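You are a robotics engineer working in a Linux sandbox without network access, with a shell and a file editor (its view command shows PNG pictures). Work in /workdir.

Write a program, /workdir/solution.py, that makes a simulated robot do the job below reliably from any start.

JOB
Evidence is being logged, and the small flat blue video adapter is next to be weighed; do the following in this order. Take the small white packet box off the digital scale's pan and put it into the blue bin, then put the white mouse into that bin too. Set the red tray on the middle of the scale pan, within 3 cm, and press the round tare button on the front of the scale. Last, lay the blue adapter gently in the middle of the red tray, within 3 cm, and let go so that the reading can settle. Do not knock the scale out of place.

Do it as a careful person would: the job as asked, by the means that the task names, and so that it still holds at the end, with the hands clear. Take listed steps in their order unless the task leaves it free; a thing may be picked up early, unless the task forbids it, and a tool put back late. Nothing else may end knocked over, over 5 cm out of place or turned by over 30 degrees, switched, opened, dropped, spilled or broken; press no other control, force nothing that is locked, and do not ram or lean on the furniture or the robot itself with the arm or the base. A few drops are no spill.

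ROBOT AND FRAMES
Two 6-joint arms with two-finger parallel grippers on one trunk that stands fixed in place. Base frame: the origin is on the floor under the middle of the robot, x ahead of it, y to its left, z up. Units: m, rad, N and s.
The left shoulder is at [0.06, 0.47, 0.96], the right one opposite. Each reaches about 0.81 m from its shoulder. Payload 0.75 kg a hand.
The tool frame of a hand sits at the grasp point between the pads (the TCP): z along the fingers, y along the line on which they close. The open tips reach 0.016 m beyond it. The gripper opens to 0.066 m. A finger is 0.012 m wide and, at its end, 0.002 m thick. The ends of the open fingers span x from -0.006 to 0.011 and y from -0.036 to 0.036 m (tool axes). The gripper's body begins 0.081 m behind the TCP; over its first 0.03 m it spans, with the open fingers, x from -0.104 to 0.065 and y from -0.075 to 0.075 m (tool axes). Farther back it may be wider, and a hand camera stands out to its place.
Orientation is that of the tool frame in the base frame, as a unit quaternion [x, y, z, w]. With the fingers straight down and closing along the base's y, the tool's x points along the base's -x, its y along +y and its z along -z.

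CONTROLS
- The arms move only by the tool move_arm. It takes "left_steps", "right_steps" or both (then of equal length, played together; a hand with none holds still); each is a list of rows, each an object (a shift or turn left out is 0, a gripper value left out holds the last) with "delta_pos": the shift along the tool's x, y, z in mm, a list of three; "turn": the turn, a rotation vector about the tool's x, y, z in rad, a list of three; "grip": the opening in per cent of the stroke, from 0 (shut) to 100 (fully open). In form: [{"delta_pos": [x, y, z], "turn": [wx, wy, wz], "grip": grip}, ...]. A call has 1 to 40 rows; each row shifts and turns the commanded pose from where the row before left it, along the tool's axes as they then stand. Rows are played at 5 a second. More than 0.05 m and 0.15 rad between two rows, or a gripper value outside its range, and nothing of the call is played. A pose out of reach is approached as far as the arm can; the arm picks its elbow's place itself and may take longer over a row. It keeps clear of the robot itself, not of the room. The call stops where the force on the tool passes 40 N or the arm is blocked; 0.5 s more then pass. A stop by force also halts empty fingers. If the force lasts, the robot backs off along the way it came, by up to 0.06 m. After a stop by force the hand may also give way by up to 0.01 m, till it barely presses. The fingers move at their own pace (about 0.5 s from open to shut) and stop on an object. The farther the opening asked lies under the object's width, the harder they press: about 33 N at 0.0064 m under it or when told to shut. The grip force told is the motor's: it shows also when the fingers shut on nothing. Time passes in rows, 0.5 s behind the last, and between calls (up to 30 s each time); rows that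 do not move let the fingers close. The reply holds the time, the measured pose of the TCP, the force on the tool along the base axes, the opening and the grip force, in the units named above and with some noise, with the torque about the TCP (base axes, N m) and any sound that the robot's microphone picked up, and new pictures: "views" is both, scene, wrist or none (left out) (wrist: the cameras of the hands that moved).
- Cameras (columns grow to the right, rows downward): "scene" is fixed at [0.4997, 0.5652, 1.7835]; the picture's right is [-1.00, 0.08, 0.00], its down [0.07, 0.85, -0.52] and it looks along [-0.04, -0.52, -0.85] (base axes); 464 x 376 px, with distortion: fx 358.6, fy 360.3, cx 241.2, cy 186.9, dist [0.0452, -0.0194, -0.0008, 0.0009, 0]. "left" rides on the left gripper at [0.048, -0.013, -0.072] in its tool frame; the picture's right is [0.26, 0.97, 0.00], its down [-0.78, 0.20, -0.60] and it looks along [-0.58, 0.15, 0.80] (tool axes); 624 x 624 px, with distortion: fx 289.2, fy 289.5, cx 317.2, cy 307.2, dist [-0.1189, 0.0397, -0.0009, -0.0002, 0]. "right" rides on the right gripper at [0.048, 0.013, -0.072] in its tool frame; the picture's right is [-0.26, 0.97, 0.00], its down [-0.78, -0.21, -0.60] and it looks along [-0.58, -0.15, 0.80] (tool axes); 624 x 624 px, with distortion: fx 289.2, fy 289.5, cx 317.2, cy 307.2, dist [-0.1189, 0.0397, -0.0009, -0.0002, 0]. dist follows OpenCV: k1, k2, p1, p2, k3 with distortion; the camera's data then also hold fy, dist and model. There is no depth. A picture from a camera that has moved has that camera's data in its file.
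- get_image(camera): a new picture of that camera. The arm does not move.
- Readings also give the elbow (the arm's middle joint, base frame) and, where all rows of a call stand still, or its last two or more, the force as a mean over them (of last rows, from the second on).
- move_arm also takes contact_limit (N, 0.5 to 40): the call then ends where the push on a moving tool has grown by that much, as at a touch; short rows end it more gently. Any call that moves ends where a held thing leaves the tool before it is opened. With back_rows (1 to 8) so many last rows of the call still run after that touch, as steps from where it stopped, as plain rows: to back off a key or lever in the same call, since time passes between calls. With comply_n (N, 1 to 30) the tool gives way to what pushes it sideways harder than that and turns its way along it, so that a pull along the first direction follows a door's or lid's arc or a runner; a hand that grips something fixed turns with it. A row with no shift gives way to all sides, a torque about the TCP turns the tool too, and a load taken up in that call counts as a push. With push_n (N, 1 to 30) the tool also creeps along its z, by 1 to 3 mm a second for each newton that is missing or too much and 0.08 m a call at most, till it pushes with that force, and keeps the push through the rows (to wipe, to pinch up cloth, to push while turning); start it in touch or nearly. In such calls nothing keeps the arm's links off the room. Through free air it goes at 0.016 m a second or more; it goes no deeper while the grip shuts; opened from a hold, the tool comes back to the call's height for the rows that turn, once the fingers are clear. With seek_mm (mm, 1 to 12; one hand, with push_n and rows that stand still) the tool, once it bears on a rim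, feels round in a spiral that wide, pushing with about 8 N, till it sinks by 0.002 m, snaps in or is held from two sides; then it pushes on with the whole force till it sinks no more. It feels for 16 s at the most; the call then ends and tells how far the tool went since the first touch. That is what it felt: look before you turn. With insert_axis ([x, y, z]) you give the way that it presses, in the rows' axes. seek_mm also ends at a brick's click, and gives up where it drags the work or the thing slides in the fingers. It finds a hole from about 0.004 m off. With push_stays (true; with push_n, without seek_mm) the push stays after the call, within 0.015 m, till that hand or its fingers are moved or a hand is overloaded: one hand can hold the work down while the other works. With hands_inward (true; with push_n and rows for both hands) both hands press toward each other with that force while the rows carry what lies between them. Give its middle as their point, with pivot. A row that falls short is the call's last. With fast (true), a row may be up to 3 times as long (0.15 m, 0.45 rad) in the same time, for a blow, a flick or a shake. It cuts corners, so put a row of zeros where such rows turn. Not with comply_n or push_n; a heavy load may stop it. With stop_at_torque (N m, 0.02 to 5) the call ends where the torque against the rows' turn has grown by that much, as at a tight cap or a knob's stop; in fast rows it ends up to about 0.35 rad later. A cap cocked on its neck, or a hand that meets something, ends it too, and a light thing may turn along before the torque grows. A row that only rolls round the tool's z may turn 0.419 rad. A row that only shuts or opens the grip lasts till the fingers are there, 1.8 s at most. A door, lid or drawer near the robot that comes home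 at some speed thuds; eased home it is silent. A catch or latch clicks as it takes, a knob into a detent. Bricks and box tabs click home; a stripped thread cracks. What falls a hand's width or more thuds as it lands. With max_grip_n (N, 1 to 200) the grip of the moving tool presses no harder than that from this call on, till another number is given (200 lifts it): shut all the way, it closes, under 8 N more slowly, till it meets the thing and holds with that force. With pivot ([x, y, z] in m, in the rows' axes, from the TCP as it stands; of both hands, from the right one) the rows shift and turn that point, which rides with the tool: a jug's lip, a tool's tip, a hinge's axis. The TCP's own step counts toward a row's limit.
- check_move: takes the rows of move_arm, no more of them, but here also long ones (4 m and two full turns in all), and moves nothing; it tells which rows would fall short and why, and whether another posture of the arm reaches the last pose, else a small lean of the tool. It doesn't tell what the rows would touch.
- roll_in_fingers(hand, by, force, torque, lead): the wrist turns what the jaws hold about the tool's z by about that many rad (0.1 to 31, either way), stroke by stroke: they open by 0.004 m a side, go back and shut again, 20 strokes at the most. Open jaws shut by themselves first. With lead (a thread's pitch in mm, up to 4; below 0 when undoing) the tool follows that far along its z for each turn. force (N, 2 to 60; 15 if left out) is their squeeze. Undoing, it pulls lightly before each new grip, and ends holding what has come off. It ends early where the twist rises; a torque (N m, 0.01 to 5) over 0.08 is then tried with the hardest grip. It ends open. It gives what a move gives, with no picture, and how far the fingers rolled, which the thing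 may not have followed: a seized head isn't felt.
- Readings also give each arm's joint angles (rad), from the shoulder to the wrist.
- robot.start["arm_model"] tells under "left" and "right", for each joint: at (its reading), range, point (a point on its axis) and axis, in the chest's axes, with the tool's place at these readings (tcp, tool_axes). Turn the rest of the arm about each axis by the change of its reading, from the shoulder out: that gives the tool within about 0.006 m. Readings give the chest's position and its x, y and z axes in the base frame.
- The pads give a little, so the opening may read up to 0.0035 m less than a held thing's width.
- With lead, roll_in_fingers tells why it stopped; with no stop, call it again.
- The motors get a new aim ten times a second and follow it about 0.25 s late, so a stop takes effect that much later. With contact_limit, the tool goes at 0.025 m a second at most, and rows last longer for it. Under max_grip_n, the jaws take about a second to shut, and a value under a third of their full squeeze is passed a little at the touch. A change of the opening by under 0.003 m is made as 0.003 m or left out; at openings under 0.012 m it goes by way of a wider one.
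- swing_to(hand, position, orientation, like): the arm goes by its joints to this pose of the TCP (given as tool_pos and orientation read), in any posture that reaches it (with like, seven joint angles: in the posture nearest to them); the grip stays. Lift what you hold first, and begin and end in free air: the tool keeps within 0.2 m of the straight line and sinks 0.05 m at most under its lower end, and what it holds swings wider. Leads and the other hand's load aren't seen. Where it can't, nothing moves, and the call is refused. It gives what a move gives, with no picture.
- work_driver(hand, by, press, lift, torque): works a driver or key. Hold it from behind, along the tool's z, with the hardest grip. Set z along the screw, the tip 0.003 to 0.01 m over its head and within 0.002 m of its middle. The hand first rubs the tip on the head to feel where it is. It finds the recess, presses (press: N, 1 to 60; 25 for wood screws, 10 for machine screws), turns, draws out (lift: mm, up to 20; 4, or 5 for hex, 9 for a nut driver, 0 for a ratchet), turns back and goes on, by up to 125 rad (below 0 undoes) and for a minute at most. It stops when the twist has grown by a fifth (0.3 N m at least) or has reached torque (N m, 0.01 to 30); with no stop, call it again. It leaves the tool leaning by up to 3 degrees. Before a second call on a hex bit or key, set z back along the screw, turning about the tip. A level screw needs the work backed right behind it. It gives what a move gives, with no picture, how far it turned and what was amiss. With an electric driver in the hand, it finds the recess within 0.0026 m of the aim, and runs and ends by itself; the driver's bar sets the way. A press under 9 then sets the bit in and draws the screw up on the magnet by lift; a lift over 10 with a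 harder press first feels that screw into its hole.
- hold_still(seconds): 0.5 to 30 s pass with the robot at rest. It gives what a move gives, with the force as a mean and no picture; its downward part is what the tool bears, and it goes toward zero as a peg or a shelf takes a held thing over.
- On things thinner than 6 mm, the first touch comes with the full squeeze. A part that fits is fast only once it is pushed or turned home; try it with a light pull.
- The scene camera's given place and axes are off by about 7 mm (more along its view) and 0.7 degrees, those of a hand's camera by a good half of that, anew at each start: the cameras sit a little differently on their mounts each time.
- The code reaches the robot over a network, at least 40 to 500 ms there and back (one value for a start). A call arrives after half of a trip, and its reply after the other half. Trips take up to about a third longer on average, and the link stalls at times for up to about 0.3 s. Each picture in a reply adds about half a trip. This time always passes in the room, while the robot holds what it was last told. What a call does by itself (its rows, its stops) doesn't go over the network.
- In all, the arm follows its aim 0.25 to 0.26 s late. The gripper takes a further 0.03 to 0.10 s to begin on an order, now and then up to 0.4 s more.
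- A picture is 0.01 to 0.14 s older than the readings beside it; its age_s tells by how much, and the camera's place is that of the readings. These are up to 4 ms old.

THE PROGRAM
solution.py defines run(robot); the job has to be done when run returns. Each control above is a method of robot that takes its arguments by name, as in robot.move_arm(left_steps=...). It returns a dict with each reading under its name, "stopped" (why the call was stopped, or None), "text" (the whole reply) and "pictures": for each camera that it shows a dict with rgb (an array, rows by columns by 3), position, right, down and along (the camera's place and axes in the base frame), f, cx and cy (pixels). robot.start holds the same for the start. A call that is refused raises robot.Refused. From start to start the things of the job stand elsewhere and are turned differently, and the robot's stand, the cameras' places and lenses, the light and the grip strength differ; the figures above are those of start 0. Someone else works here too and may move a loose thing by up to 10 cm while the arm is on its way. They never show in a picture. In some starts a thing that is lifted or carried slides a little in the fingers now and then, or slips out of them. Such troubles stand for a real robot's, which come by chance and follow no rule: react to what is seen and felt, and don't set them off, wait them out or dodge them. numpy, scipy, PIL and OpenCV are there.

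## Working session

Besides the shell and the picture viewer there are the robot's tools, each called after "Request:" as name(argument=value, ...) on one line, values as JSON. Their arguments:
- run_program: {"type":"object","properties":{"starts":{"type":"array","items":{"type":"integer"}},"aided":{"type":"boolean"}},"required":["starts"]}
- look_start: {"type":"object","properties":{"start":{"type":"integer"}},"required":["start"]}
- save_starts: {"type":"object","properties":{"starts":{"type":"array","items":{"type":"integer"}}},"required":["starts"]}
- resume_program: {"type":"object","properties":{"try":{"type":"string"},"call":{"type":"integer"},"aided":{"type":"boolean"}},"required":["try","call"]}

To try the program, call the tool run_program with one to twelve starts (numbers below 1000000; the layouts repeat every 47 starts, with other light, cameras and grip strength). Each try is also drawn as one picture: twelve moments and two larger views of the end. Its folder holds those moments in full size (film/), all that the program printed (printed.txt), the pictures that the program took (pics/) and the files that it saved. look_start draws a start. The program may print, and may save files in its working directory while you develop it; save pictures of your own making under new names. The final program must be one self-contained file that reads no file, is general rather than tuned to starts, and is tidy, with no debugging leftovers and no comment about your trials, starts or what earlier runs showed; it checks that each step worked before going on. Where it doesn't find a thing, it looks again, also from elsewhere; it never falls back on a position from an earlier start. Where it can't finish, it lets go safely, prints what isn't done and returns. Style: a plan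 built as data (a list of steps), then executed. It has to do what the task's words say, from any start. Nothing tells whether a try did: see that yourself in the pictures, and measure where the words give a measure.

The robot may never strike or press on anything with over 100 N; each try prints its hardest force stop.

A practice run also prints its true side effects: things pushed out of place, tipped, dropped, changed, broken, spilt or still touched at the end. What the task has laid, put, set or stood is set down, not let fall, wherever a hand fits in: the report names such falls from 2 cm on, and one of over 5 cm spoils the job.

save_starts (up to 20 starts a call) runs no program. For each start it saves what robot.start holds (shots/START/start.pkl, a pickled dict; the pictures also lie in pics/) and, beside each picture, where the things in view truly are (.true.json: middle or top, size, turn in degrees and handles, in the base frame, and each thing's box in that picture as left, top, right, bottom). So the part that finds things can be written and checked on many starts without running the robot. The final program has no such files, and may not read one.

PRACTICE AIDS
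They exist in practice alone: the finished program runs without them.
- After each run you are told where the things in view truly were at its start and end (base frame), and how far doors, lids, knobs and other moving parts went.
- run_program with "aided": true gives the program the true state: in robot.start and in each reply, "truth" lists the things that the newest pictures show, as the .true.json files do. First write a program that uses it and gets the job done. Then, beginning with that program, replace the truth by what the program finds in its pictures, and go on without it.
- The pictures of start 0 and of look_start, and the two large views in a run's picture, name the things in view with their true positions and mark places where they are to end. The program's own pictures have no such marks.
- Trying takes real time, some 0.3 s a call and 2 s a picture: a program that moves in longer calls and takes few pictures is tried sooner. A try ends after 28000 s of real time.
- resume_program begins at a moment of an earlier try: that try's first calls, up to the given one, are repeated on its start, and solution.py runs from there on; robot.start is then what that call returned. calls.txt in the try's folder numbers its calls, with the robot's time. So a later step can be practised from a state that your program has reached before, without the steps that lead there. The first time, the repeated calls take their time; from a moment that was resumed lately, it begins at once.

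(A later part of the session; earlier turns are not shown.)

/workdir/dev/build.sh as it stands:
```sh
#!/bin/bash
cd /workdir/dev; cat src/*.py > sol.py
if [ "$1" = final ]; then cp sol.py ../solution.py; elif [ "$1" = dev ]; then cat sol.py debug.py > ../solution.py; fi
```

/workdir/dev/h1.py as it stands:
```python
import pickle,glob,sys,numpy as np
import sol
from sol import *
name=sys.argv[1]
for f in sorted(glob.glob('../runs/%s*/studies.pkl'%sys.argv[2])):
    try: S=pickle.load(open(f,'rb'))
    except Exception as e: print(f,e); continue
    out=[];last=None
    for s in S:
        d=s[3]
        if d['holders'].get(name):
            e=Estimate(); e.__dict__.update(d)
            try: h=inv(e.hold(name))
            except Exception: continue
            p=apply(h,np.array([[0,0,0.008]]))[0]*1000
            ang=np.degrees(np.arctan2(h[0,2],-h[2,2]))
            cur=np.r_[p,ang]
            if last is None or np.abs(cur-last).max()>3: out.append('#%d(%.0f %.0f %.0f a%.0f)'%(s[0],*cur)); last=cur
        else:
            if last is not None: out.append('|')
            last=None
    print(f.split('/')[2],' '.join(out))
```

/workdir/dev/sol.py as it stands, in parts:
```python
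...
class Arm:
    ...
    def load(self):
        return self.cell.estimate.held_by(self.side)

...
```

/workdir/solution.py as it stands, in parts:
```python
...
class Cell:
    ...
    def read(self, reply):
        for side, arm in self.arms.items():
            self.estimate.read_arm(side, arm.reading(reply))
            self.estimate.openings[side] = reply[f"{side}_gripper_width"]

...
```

Request:
run_program(starts=[501,508,479,510,470,476,503,511,477,496,500,473], aided=true)

```text
start 501: the program ran to its end; ended at 437 s after 122 calls; force stops 0; side effects: none; picture: runs/026_start501/film.png
truly, at the start (base frame, m): screen wipes box middle [0.51, 0.24, 1.0], turned 180.0 degrees; parts bin middle [0.604, -0.054, 0.885], turned 5.0 degrees; mouse middle [0.367, 0.065, 0.857], turned 144.0 degrees; reject tray middle [0.401, -0.104, 0.852], turned 180.0 degrees; parcel scale pan top [0.51, 0.31, 0.945], turned -90.0 degrees; parcel scale tare button middle [0.346, 0.25, 0.904], slid to -0.0 (shut 0.0, open 0.002); video adapter middle [0.534, 0.514, 0.848], turned -109.0 degrees; parcel scale middle [0.49, 0.31, 1.05], turned -90.0 degrees; tied power cable middle [0.64, -0.6, 1.199], turned -175.0 degrees; mouse middle [0.52, -0.4, 0.857], turned -95.0 degrees; desktop computer middle [0.675, -0.6, 1.015], turned -90.0 degrees
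truly, at the end (base frame, m): screen wipes box middle [0.581, -0.013, 0.899], turned 122.0 degrees; parts bin middle [0.604, -0.054, 0.885], turned 5.0 degrees; mouse middle [0.613, -0.104, 0.861], turned 146.0 degrees; reject tray middle [0.512, 0.307, 0.957], turned 166.0 degrees; parcel scale pan top [0.51, 0.31, 0.945], turned -90.0 degrees; parcel scale tare button middle [0.346, 0.25, 0.904], slid to -0.0 (shut 0.0, open 0.002); video adapter middle [0.512, 0.306, 0.956], turned 87.0 degrees; parcel scale middle [0.49, 0.31, 1.05], turned -90.0 degrees; mouse middle [0.52, -0.4, 0.857], turned -95.0 degrees; desktop computer middle [0.675, -0.6, 1.015], turned -90.0 degrees
truly, parts that move: parcel scale tare button slides from 0 (shut) to 2 (open) mm: -0 at the start, -0 to 2 on the way, -0 at the end; second near repair desk laptop lid turns from 0 (shut) to 130 (open) degrees: -0 at the start, -0 to -0 on the way, -0 at the end

start 508: the program ran to its end; ended at 388 s after 121 calls; force stops 0; side effects: none; picture: runs/026_start508/film.png
truly, at the start (base frame, m): screen wipes box middle [0.51, 0.04, 1.0], turned 180.0 degrees; parts bin middle [0.647, -0.198, 0.885], turned 7.0 degrees; mouse middle [0.402, -0.181, 0.857], turned 90.0 degrees; reject tray middle [0.435, -0.358, 0.852], turned 180.0 degrees; parcel scale pan top [0.51, 0.11, 0.945], turned -90.0 degrees; parcel scale tare button middle [0.346, 0.05, 0.904], slid to -0.0 (shut 0.0, open 0.002); video adapter middle [0.396, 0.363, 0.848], turned -5.0 degrees; parcel scale middle [0.49, 0.11, 1.05], turned -90.0 degrees
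truly, at the end (base frame, m): screen wipes box middle [0.658, -0.153, 0.899], turned -115.0 degrees; parts bin middle [0.647, -0.198, 0.885], turned 7.0 degrees; mouse middle [0.671, -0.244, 0.861], turned 144.0 degrees; reject tray middle [0.51, 0.111, 0.957], turned -114.0 degrees; parcel scale pan top [0.51, 0.11, 0.945], turned -90.0 degrees; parcel scale tare button middle [0.346, 0.05, 0.904], slid to -0.0 (shut 0.0, open 0.002); video adapter middle [0.509, 0.108, 0.956], turned 67.0 degrees; mouse middle [0.52, -0.6, 0.857], turned -95.0 degrees; second near repair desk laptop lid middle [0.57, 0.67, 0.864], turned to -0.0 degrees (shut 0.0, open 130.0); laptop middle [0.57, 0.67, 0.849], turned -176.0 degrees
truly, parts that move: parcel scale tare button slides from 0 (shut) to 2 (open) mm: -0 at the start, -0 to 2 on the way, -0 at the end; second near repair desk laptop lid turns from 0 (shut) to 130 (open) degrees: -0 at the start, -0 to -0 on the way, -0 at the end

start 479: the program ran to its end; ended at 427 s after 126 calls; force stops 0; side effects: none; picture: runs/026_start479/film.png
truly, at the start (base frame, m): screen wipes box middle [0.51, 0.04, 1.0], turned 180.0 degrees; parts bin middle [0.631, -0.214, 0.885], turned -160.0 degrees; mouse middle [0.409, -0.154, 0.857], turned 54.0 degrees; reject tray middle [0.415, -0.37, 0.852], turned 180.0 degrees; parcel scale pan top [0.51, 0.11, 0.945], turned -90.0 degrees; parcel scale tare button middle [0.346, 0.05, 0.904], slid to -0.0 (shut 0.0, open 0.002); video adapter middle [0.432, 0.36, 0.848], turned -9.0 degrees; parcel scale middle [0.49, 0.11, 1.05], turned -90.0 degrees
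truly, at the end (base frame, m): screen wipes box middle [0.64, -0.157, 0.899], turned -102.0 degrees; parts bin middle [0.631, -0.214, 0.885], turned -160.0 degrees; mouse middle [0.651, -0.254, 0.861], turned 161.0 degrees; reject tray middle [0.51, 0.11, 0.957], turned 115.0 degrees; parcel scale pan top [0.51, 0.11, 0.945], turned -90.0 degrees; parcel scale tare button middle [0.346, 0.05, 0.904], slid to -0.0 (shut 0.0, open 0.002); video adapter middle [0.511, 0.108, 0.956], turned 115.0 degrees; note pad middle [0.45, 0.7, 0.87], turned -160.0 degrees; mouse middle [0.52, -0.6, 0.857], turned -95.0 degrees; second near repair desk laptop lid middle [0.57, 0.67, 0.864], turned to -0.0 degrees (shut 0.0, open 130.0); laptop middle [0.57, 0.67, 0.849], turned -176.0 degrees
truly, parts that move: parcel scale tare button slides from 0 (shut) to 2 (open) mm: -0 at the start, -0 to 2 on the way, -0 at the end; second near repair desk laptop lid turns from 0 (shut) to 130 (open) degrees: -0 at the start, -0 to -0 on the way, -0 at the end

start 510: the program ran to its end; ended at 577 s after 168 calls; force stops 0; side effects: none; picture: runs/026_start510/film.png
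truly, at the start (base frame, m): screen wipes box middle [0.51, 0.14, 1.0], turned 180.0 degrees; parts bin middle [0.611, -0.089, 0.885], turned -93.0 degrees; mouse middle [0.433, -0.045, 0.857], turned 10.0 degrees; reject tray middle [0.41, -0.241, 0.852], turned 180.0 degrees; parcel scale pan top [0.51, 0.21, 0.945], turned -90.0 degrees; parcel scale tare button middle [0.347, 0.15, 0.904], slid to -0.0 (shut 0.0, open 0.002); video adapter middle [0.538, 0.443, 0.848], turned -78.0 degrees; parcel scale middle [0.49, 0.21, 1.05], turned -90.0 degrees
truly, at the end (base frame, m): screen wipes box middle [0.655, -0.121, 0.899], turned -1.0 degrees; parts bin middle [0.611, -0.089, 0.885], turned -93.0 degrees; mouse middle [0.572, -0.085, 0.861], turned -60.0 degrees; reject tray middle [0.511, 0.209, 0.957], turned -35.0 degrees; parcel scale pan top [0.51, 0.21, 0.945], turned -90.0 degrees; parcel scale tare button middle [0.347, 0.15, 0.904], slid to -0.0 (shut 0.0, open 0.002); video adapter middle [0.511, 0.207, 0.956], turned -35.0 degrees; mouse middle [0.52, -0.5, 0.857], turned -95.0 degrees; parcel scale middle [0.49, 0.21, 1.05], turned -90.0 degrees; note pad middle [0.45, 0.8, 0.87], turned -160.0 degrees
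truly, parts that move: parcel scale tare button slides from 0 (shut) to 2 (open) mm: -0 at the start, -0 to 2 on the way, -0 at the end; second near repair desk laptop lid turns from 0 (shut) to 130 (open) degrees: -0 at the start, -0 to -0 on the way, -0 at the end

start 470: the program ran to its end; ended at 638 s after 174 calls; force stops 0; side effects: none; picture: runs/026_start470/film.png
truly, at the start (base frame, m): screen wipes box middle [0.56, 0.09, 1.0], turned 180.0 degrees; parts bin middle [0.63, -0.12, 0.885], turned -180.0 degrees; mouse middle [0.414, -0.161, 0.857], turned -63.0 degrees; reject tray middle [0.486, -0.307, 0.852], turned -180.0 degrees; parcel scale pan top [0.56, 0.16, 0.945], turned -90.0 degrees; parcel scale tare button middle [0.396, 0.1, 0.904], slid to -0.0 (shut 0.0, open 0.002); video adapter middle [0.557, 0.387, 0.848], turned 149.0 degrees; note pad middle [0.5, 0.75, 0.87], turned -160.0 degrees; parcel scale middle [0.54, 0.16, 1.05], turned -90.0 degrees
truly, at the end (base frame, m): screen wipes box middle [0.648, -0.07, 0.899], turned 31.0 degrees; parts bin middle [0.63, -0.12, 0.885], turned -180.0 degrees; mouse middle [0.623, -0.148, 0.861], turned -84.0 degrees; reject tray middle [0.562, 0.158, 0.957], turned -35.0 degrees; parcel scale pan top [0.56, 0.16, 0.945], turned -90.0 degrees; parcel scale tare button middle [0.396, 0.1, 0.904], slid to -0.0 (shut 0.0, open 0.002); video adapter middle [0.561, 0.159, 0.956], turned -74.0 degrees; mouse middle [0.57, -0.55, 0.857], turned -95.0 degrees; note pad middle [0.5, 0.75, 0.87], turned -160.0 degrees
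truly, parts that move: parcel scale tare button slides from 0 (shut) to 2 (open) mm: -0 at the start, -0 to 2 on the way, -0 at the end; second near repair desk laptop lid turns from 0 (shut) to 130 (open) degrees: -0 at the start, -0 to -0 on the way, -0 at the end
put the box into the bin: the box is not where it was

start 476: the program ran to its end; ended at 676 s after 174 calls; force stops 0; side effects: none; picture: runs/026_start476/film.png
truly, at the start (base frame, m): screen wipes box middle [0.56, 0.09, 1.0], turned 180.0 degrees; parts bin middle [0.686, -0.144, 0.885], turned 3.0 degrees; mouse middle [0.38, -0.135, 0.857], turned -174.0 degrees; reject tray middle [0.488, -0.284, 0.852], turned 180.0 degrees; parcel scale pan top [0.56, 0.16, 0.945], turned -90.0 degrees; parcel scale tare button middle [0.396, 0.1, 0.904], slid to -0.0 (shut 0.0, open 0.002); video adapter middle [0.516, 0.427, 0.848], turned -80.0 degrees; parcel scale middle [0.54, 0.16, 1.05], turned -90.0 degrees
truly, at the end (base frame, m): screen wipes box middle [0.706, -0.107, 0.899], turned -134.0 degrees; parts bin middle [0.687, -0.144, 0.885], turned 3.0 degrees; mouse middle [0.682, -0.188, 0.861], turned 102.0 degrees; reject tray middle [0.561, 0.158, 0.957], turned -36.0 degrees; parcel scale pan top [0.56, 0.16, 0.945], turned -90.0 degrees; parcel scale tare button middle [0.396, 0.1, 0.904], slid to -0.0 (shut 0.0, open 0.002); video adapter middle [0.561, 0.155, 0.956], turned -81.0 degrees; mouse middle [0.57, -0.55, 0.857], turned -95.0 degrees
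truly, parts that move: parcel scale tare button slides from 0 (shut) to 2 (open) mm: -0 at the start, -0 to 2 on the way, -0 at the end; second near repair desk laptop lid turns from 0 (shut) to 130 (open) degrees: -0 at the start, -0 to -0 on the way, -0 at the end

start 503: the program ran to its end; ended at 530 s after 160 calls; force stops 0; side effects: none; picture: runs/026_start503/film.png
truly, at the start (base frame, m): screen wipes box middle [0.51, 0.09, 1.0], turned 180.0 degrees; parts bin middle [0.645, -0.222, 0.885], turned 4.0 degrees; mouse middle [0.356, -0.146, 0.857], turned -59.0 degrees; reject tray middle [0.423, -0.332, 0.852], turned 180.0 degrees; parcel scale pan top [0.51, 0.16, 0.945], turned -90.0 degrees; parcel scale tare button middle [0.346, 0.1, 0.904], slid to -0.0 (shut 0.0, open 0.002); video adapter middle [0.476, 0.461, 0.848], turned 61.0 degrees; parcel scale middle [0.49, 0.16, 1.05], turned -90.0 degrees
truly, at the end (base frame, m): screen wipes box middle [0.618, -0.182, 0.899], turned 12.0 degrees; parts bin middle [0.645, -0.222, 0.885], turned 4.0 degrees; mouse middle [0.655, -0.263, 0.861], turned -36.0 degrees; reject tray middle [0.509, 0.156, 0.957], turned -117.0 degrees; parcel scale pan top [0.51, 0.16, 0.945], turned -90.0 degrees; parcel scale tare button middle [0.346, 0.1, 0.904], slid to -0.0 (shut 0.0, open 0.002); video adapter middle [0.507, 0.157, 0.956], turned 63.0 degrees; mouse middle [0.52, -0.55, 0.857], turned -95.0 degrees; parcel scale middle [0.49, 0.16, 1.05], turned -90.0 degrees; second near repair desk laptop lid middle [0.57, 0.72, 0.864], turned to -0.0 degrees (shut 0.0, open 130.0)
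truly, parts that move: parcel scale tare button slides from 0 (shut) to 2 (open) mm: -0 at the start, -0 to 2 on the way, -0 at the end; second near repair desk laptop lid turns from 0 (shut) to 130 (open) degrees: -0 at the start, -0 to -0 on the way, -0 at the end
put the box into the bin: the box has slid in the fingers
put the tray on the scale: the tray slipped out of the fingers

start 511: the program ran to its end; ended at 470 s after 142 calls; force stops 0; side effects: none; picture: runs/026_start511/film.png
truly, at the start (base frame, m): screen wipes box middle [0.51, 0.09, 1.0], turned 180.0 degrees; parts bin middle [0.594, -0.121, 0.885], turned 93.0 degrees; mouse middle [0.368, -0.17, 0.857], turned -90.0 degrees; reject tray middle [0.406, -0.264, 0.852], turned 180.0 degrees; parcel scale pan top [0.51, 0.16, 0.945], turned -90.0 degrees; parcel scale tare button middle [0.346, 0.1, 0.904], slid to -0.0 (shut 0.0, open 0.002); video adapter middle [0.419, 0.402, 0.848], turned -155.0 degrees; parcel scale middle [0.49, 0.16, 1.05], turned -90.0 degrees
truly, at the end (base frame, m): screen wipes box middle [0.65, -0.128, 0.899], turned 4.0 degrees; parts bin middle [0.595, -0.121, 0.885], turned 93.0 degrees; mouse middle [0.548, -0.128, 0.861], turned 93.0 degrees; reject tray middle [0.508, 0.156, 0.957], turned -114.0 degrees; parcel scale pan top [0.51, 0.16, 0.945], turned -90.0 degrees; parcel scale tare button middle [0.346, 0.1, 0.904], slid to -0.0 (shut 0.0, open 0.002); video adapter middle [0.508, 0.157, 0.956], turned -114.0 degrees; mouse middle [0.52, -0.55, 0.857], turned -95.0 degrees; parcel scale middle [0.49, 0.16, 1.05], turned -90.0 degrees
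truly, parts that move: parcel scale tare button slides from 0 (shut) to 2 (open) mm: -0 at the start, -0 to 2 on the way, -0 at the end; second near repair desk laptop lid turns from 0 (shut) to 130 (open) degrees: -0 at the start, -0 to -0 on the way, -0 at the end

start 477: the program ran to its end; ended at 406 s after 117 calls; force stops 0; side effects: none; picture: runs/026_start477/film.png
truly, at the start (base frame, m): screen wipes box middle [0.51, 0.04, 1.0], turned 180.0 degrees; parts bin middle [0.56, -0.179, 0.885], turned 94.0 degrees; mouse middle [0.372, -0.305, 0.857], turned -92.0 degrees; reject tray middle [0.435, -0.394, 0.852], turned 180.0 degrees; parcel scale pan top [0.51, 0.11, 0.945], turned -90.0 degrees; parcel scale tare button middle [0.346, 0.05, 0.904], slid to -0.0 (shut 0.0, open 0.002); video adapter middle [0.538, 0.392, 0.848], turned 94.0 degrees; parcel scale middle [0.49, 0.11, 1.05], turned -90.0 degrees
truly, at the end (base frame, m): screen wipes box middle [0.604, -0.157, 0.899], turned -175.0 degrees; parts bin middle [0.56, -0.179, 0.885], turned 94.0 degrees; mouse middle [0.517, -0.192, 0.861], turned 128.0 degrees; reject tray middle [0.509, 0.108, 0.957], turned 115.0 degrees; parcel scale pan top [0.51, 0.11, 0.945], turned -90.0 degrees; parcel scale tare button middle [0.346, 0.05, 0.904], slid to -0.0 (shut 0.0, open 0.002); video adapter middle [0.508, 0.108, 0.956], turned 113.0 degrees; note pad middle [0.45, 0.7, 0.87], turned -160.0 degrees; mouse middle [0.52, -0.6, 0.857], turned -95.0 degrees; second near repair desk laptop lid middle [0.57, 0.67, 0.864], turned to -0.0 degrees (shut 0.0, open 130.0); laptop middle [0.57, 0.67, 0.849], turned -176.0 degrees; laptop power adapter middle [0.63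, 0.66, 0.887], turned -172.0 degrees
truly, parts that move: parcel scale tare button slides from 0 (shut) to 2 (open) mm: -0 at the start, -0 to 2 on the way, -0 at the end; second near repair desk laptop lid turns from 0 (shut) to 130 (open) degrees: -0 at the start, -0 to -0 on the way, -0 at the end

start 496: the program ran to its end; ended at 823 s after 206 calls; force stops 0; side effects: none; picture: runs/026_start496/film.png
truly, at the start (base frame, m): screen wipes box middle [0.56, 0.09, 1.0], turned 180.0 degrees; parts bin middle [0.651, -0.111, 0.885], turned 87.0 degrees; mouse middle [0.464, -0.131, 0.857], turned -83.0 degrees; reject tray middle [0.482, -0.358, 0.852], turned 180.0 degrees; parcel scale pan top [0.56, 0.16, 0.945], turned -90.0 degrees; parcel scale tare button middle [0.396, 0.1, 0.904], slid to -0.0 (shut 0.0, open 0.002); video adapter middle [0.518, 0.394, 0.848], turned 43.0 degrees; parcel scale middle [0.54, 0.16, 1.05], turned -90.0 degrees
truly, at the end (base frame, m): screen wipes box middle [0.701, -0.081, 0.899], turned 27.0 degrees; parts bin middle [0.651, -0.111, 0.885], turned 87.0 degrees; mouse middle [0.619, -0.123, 0.861], turned -92.0 degrees; reject tray middle [0.561, 0.159, 0.957], turned -28.0 degrees; parcel scale pan top [0.56, 0.16, 0.945], turned -90.0 degrees; parcel scale tare button middle [0.396, 0.1, 0.904], slid to -0.0 (shut 0.0, open 0.002); video adapter middle [0.561, 0.154, 0.956], turned 31.0 degrees; mouse middle [0.57, -0.55, 0.857], turned -95.0 degrees; parcel scale middle [0.54, 0.16, 1.05], turned -90.0 degrees
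truly, parts that move: parcel scale tare button slides from 0 (shut) to 2 (open) mm: -0 at the start, -0 to 2 on the way, -0 at the end; second near repair desk laptop lid turns from 0 (shut) to 130 (open) degrees: -0 at the start, -0 to -0 on the way, -0 at the end
put the box into the bin: the box slipped out of the fingers
put the mouse into the bin: the mouse slipped out of the fingers
put the tray on the scale: the tray is not where it was
put the tray on the scale: the tray is not where it was

start 500: the program ran to its end; ended at 587 s after 172 calls; force stops 0; side effects: none; picture: runs/026_start500/film.png
truly, at the start (base frame, m): screen wipes box middle [0.51, 0.14, 1.0], turned 180.0 degrees; parts bin middle [0.614, -0.107, 0.885], turned -179.0 degrees; mouse middle [0.449, -0.032, 0.857], turned -162.0 degrees; reject tray middle [0.433, -0.247, 0.852], turned -180.0 degrees; parcel scale pan top [0.51, 0.21, 0.945], turned -90.0 degrees; parcel scale tare button middle [0.346, 0.15, 0.904], slid to -0.0 (shut 0.0, open 0.002); video adapter middle [0.463, 0.531, 0.848], turned -70.0 degrees; parcel scale middle [0.49, 0.21, 1.05], turned -90.0 degrees
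truly, at the end (base frame, m): screen wipes box middle [0.598, -0.061, 0.899], turned 11.0 degrees; parts bin middle [0.615, -0.108, 0.885], turned -179.0 degrees; mouse middle [0.629, -0.147, 0.861], turned 161.0 degrees; reject tray middle [0.51, 0.208, 0.957], turned -35.0 degrees; parcel scale pan top [0.51, 0.21, 0.945], turned -90.0 degrees; parcel scale tare button middle [0.346, 0.15, 0.904], slid to -0.0 (shut 0.0, open 0.002); video adapter middle [0.511, 0.209, 0.956], turned -35.0 degrees; mouse middle [0.52, -0.5, 0.857], turned -95.0 degrees; parcel scale middle [0.49, 0.21, 1.05], turned -90.0 degrees; note pad middle [0.45, 0.8, 0.87], turned -160.0 degrees
truly, parts that move: parcel scale tare button slides from 0 (shut) to 2 (open) mm: -0 at the start, -0 to 2 on the way, -0 at the end; second near repair desk laptop lid turns from 0 (shut) to 130 (open) degrees: -0 at the start, -0 to -0 on the way, -0 at the end

start 473: the program ran to its end; ended at 411 s after 122 calls; force stops 0; side effects: none; picture: runs/026_start473/film.png
truly, at the start (base frame, m): screen wipes box middle [0.51, 0.04, 1.0], turned 180.0 degrees; parts bin middle [0.643, -0.282, 0.885], turned -176.0 degrees; mouse middle [0.417, -0.181, 0.857], turned -94.0 degrees; reject tray middle [0.437, -0.337, 0.852], turned 180.0 degrees; parcel scale pan top [0.51, 0.11, 0.945], turned -90.0 degrees; parcel scale tare button middle [0.346, 0.05, 0.904], slid to -0.0 (shut 0.0, open 0.002); video adapter middle [0.43, 0.426, 0.848], turned -81.0 degrees; parcel scale middle [0.49, 0.11, 1.05], turned -90.0 degrees
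truly, at the end (base frame, m): screen wipes box middle [0.673, -0.237, 0.899], turned -109.0 degrees; parts bin middle [0.643, -0.282, 0.885], turned -176.0 degrees; mouse middle [0.629, -0.316, 0.861], turned -77.0 degrees; reject tray middle [0.51, 0.11, 0.957], turned -114.0 degrees; parcel scale pan top [0.51, 0.11, 0.945], turned -90.0 degrees; parcel scale tare button middle [0.346, 0.05, 0.904], slid to -0.0 (shut 0.0, open 0.002); video adapter middle [0.511, 0.11, 0.956], turned -114.0 degrees; note pad middle [0.45, 0.7, 0.87], turned -160.0 degrees; mouse middle [0.52, -0.6, 0.857], turned -95.0 degrees; second near repair desk laptop lid middle [0.57, 0.67, 0.864], turned to -0.0 degrees (shut 0.0, open 130.0); laptop middle [0.57, 0.67, 0.849], turned -176.0 degrees; laptop power adapter middle [0.63, 0.66, 0.887], turned -172.0 degrees
truly, parts that move: parcel scale tare button slides from 0 (shut) to 2 (open) mm: -0 at the start, -0 to 2 on the way, -0 at the end; second near repair desk laptop lid turns from 0 (shut) to 130 (open) degrees: -0 at the start, -0 to -0 on the way, -0 at the end
put the mouse into the bin: the mouse is not where it was
```

```bash
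cd /workdir/dev; OMP_NUM_THREADS=1 python3 h1.py box 026; grep -n "plan.*box\|SETB\|STOP" ../runs/026_start{503,496}/dbg.txt | cut -c9-170; cat > h5.py <<'E'
import pickle,glob,sys,numpy as np
for r in sorted(glob.glob('/workdir/runs/%s*'%sys.argv[1])):
    C=pickle.load(open(r+'/calls.pkl','rb'));last={};out=[]
    for i,c in enumerate(C):
        T={}
        for t in c[2].get('truth') or []:
            if t['name'] in('screen wipes box','reject tray','video adapter') or (t['name']=='mouse' and t['yaw']!=-95): T[t['name']]=t
        if c[0]=='move_arm':
            rows=(c[1].get('left_steps') or c[1].get('right_steps'))
            side='left' if 'left_steps' in c[1] else 'right'
            if 'left the tool' in str(c[2].get('stopped')):
                out.append('slip#%d z%.3f'%(i,c[2][side+'_tool_pos'][2]))
            if len(rows)==2 and 'grip' in rows[-1] and rows[-1]['grip']>0:
                for n,t in T.items():
                    if n in last and abs(last[n]['foot_top_z'][0]-t['foot_top_z'][0])>0.004: out.append('%s drop %.0f mm tilt %s'%(n[:8],1000*(last[n]['foot_top_z'][0]-t['foot_top_z'][0]),last[n]['tilt']))
        last.update(T)
    print(r[-12:],out)
E
python3 h5.py 026
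```

```text
026_start470 #27(9 -0 64 a61) | #52(11 -2 72 a-47) |
026_start473 #22(-19 1 74 a68) |
026_start476 #30(11 1 63 a53) | #53(3 -1 74 a63) |
026_start477 #21(-9 2 72 a59) |
026_start479 #22(-6 4 73 a67) #26(-6 1 72 a65) |
026_start496 #26(-2 -0 69 a48) | #40(2 0 66 a37) | #65(-4 -1 69 a-58) |
026_start500 #25(-9 0 66 a33) #28(-10 -0 71 a37) | #50(7 -1 71 a-47) |
026_start501 #23(-9 1 77 a48) |
026_start503 #22(1 -0 62 a28) #26(3 -0 78 a26) | #51(5 1 62 a-36) |
026_start508 #22(0 -0 69 a59) |
026_start510 #24(3 -1 64 a29) | #51(15 0 69 a-44) |
026_start511 #23(-7 -1 62 a28) | #48(4 -1 70 a-40) |
026_start503/dbg.txt:13:plan r:box>bin r:mouse>bin cost 251.0 tilt 70 target [ 0.627 -0.185  0.85 ] lean 8 35.5s
026_start503/dbg.txt:14:plan l:box>scale r:box>bin r:mouse>bin cost 6.6 tilt 28 target [0.443 0.06  0.945] lean 1 25.0s
026_start503/dbg.txt:26:plan l:box>scale r:box>bin r:mouse>bin cost 4.9 tilt 90 target [0.442 0.059 0.945] lean 1 22.2s
026_start503/dbg.txt:30:SETBACK the box has slid in the fingers
026_start503/dbg.txt:31:plan l:box>scale r:box>bin r:mouse>bin cost 5.9 tilt 90 target [0.442 0.059 0.946] lean 1 22.7s
026_start503/dbg.txt:44:plan r:box>bin r:mouse>bin cost 10.0 tilt 36 target [ 0.624 -0.189  0.847] lean 2 9.0s
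026_start503/dbg.txt:58:plan r:box>bin r:mouse>bin cost 8.6 tilt 90 target [ 0.619 -0.185  0.847] lean 3 7.6s
026_start503/dbg.txt:108:   #99 STOP ['stopped in row 10 (right hand): the held thing left the tool; the commanded pose is now the measured one']
026_start503/dbg.txt:109:SETBACK the tray slipped out of the fingers
026_start496/dbg.txt:16:plan r:box>bin r:mouse>bin cost 1379.7 tilt 70 target [ 0.625 -0.084  0.859] lean 14 12.4s
026_start496/dbg.txt:17:plan l:box>scale r:box>bin r:mouse>bin cost 20.2 tilt 48 target [0.51  0.075 0.947] lean 2 75.5s
026_start496/dbg.txt:30:plan l:box>scale r:box>bin r:mouse>bin cost 16.7 tilt 90 target [0.501 0.081 0.945] lean 0 16.5s
026_start496/dbg.txt:31:   #27 STOP ['stopped in row 5 (left hand): the held thing left the tool; the commanded pose is now the measured one']
026_start496/dbg.txt:32:SETBACK the box slipped out of the fingers
026_start496/dbg.txt:35:plan r:box>bin r:mouse>bin cost 399.6 tilt 70 target [ 0.689 -0.104  0.85 ] lean 8 9.6s
026_start496/dbg.txt:36:plan l:box>scale r:box>bin r:mouse>bin cost 33.2 tilt 37 target [0.491 0.096 0.946] lean 2 63.7s
026_start496/dbg.txt:48:plan l:box>scale r:box>bin r:mouse>bin cost 27.9 tilt 90 target [0.488 0.063 0.946] lean 1 50.9s
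026_start496/dbg.txt:62:plan r:box>bin r:mouse>bin cost 35.2 tilt 59 target [ 0.687 -0.077  0.846] lean 4 29.4s
026_start496/dbg.txt:63:plan l:box>scale r:box>bin r:mouse>bin cost 25.0 tilt 57 target [0.501 0.054 0.947] lean 3 60.8s
026_start496/dbg.txt:76:plan r:box>bin r:mouse>bin cost 13.7 tilt 90 target [ 0.696 -0.088  0.846] lean 3 26.0s
026_start496/dbg.txt:101:   #88 STOP ['stopped in row 5 (right hand): the held thing left the tool; the commanded pose is now the measured one']
026_start496/dbg.txt:102:SETBACK the mouse slipped out of the fingers
026_start496/dbg.txt:137:SETBACK the tray is not where it was
026_start496/dbg.txt:142:SETBACK the tray is not where it was
026_start470 []
026_start473 []
026_start476 []
026_start477 []
026_start479 ['mouse drop -5 mm tilt 15']
026_start496 ['slip#27 z1.098', 'slip#88 z0.984']
026_start500 []
026_start501 []
026_start503 ['slip#99 z0.991']
026_start508 []
026_start510 []
026_start511 []
```

```bash
cd /workdir/dev; bash build.sh final; cp ../solution.py old/final_c.py; rm -rf old/src_f; cp -r src old/src_f; cd ..; python3 -c "import ast;ast.parse(open('solution.py').read())"; wc -l solution.py; grep -n "open(\|pickle\|truth\|dbg" solution.py; ls runs | grep -c "start6[0-3][0-9]$"; md5sum solution.py
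```

```text
1744 solution.py
0
4fe32143423ea5427067e20f027887de  solution.py
```

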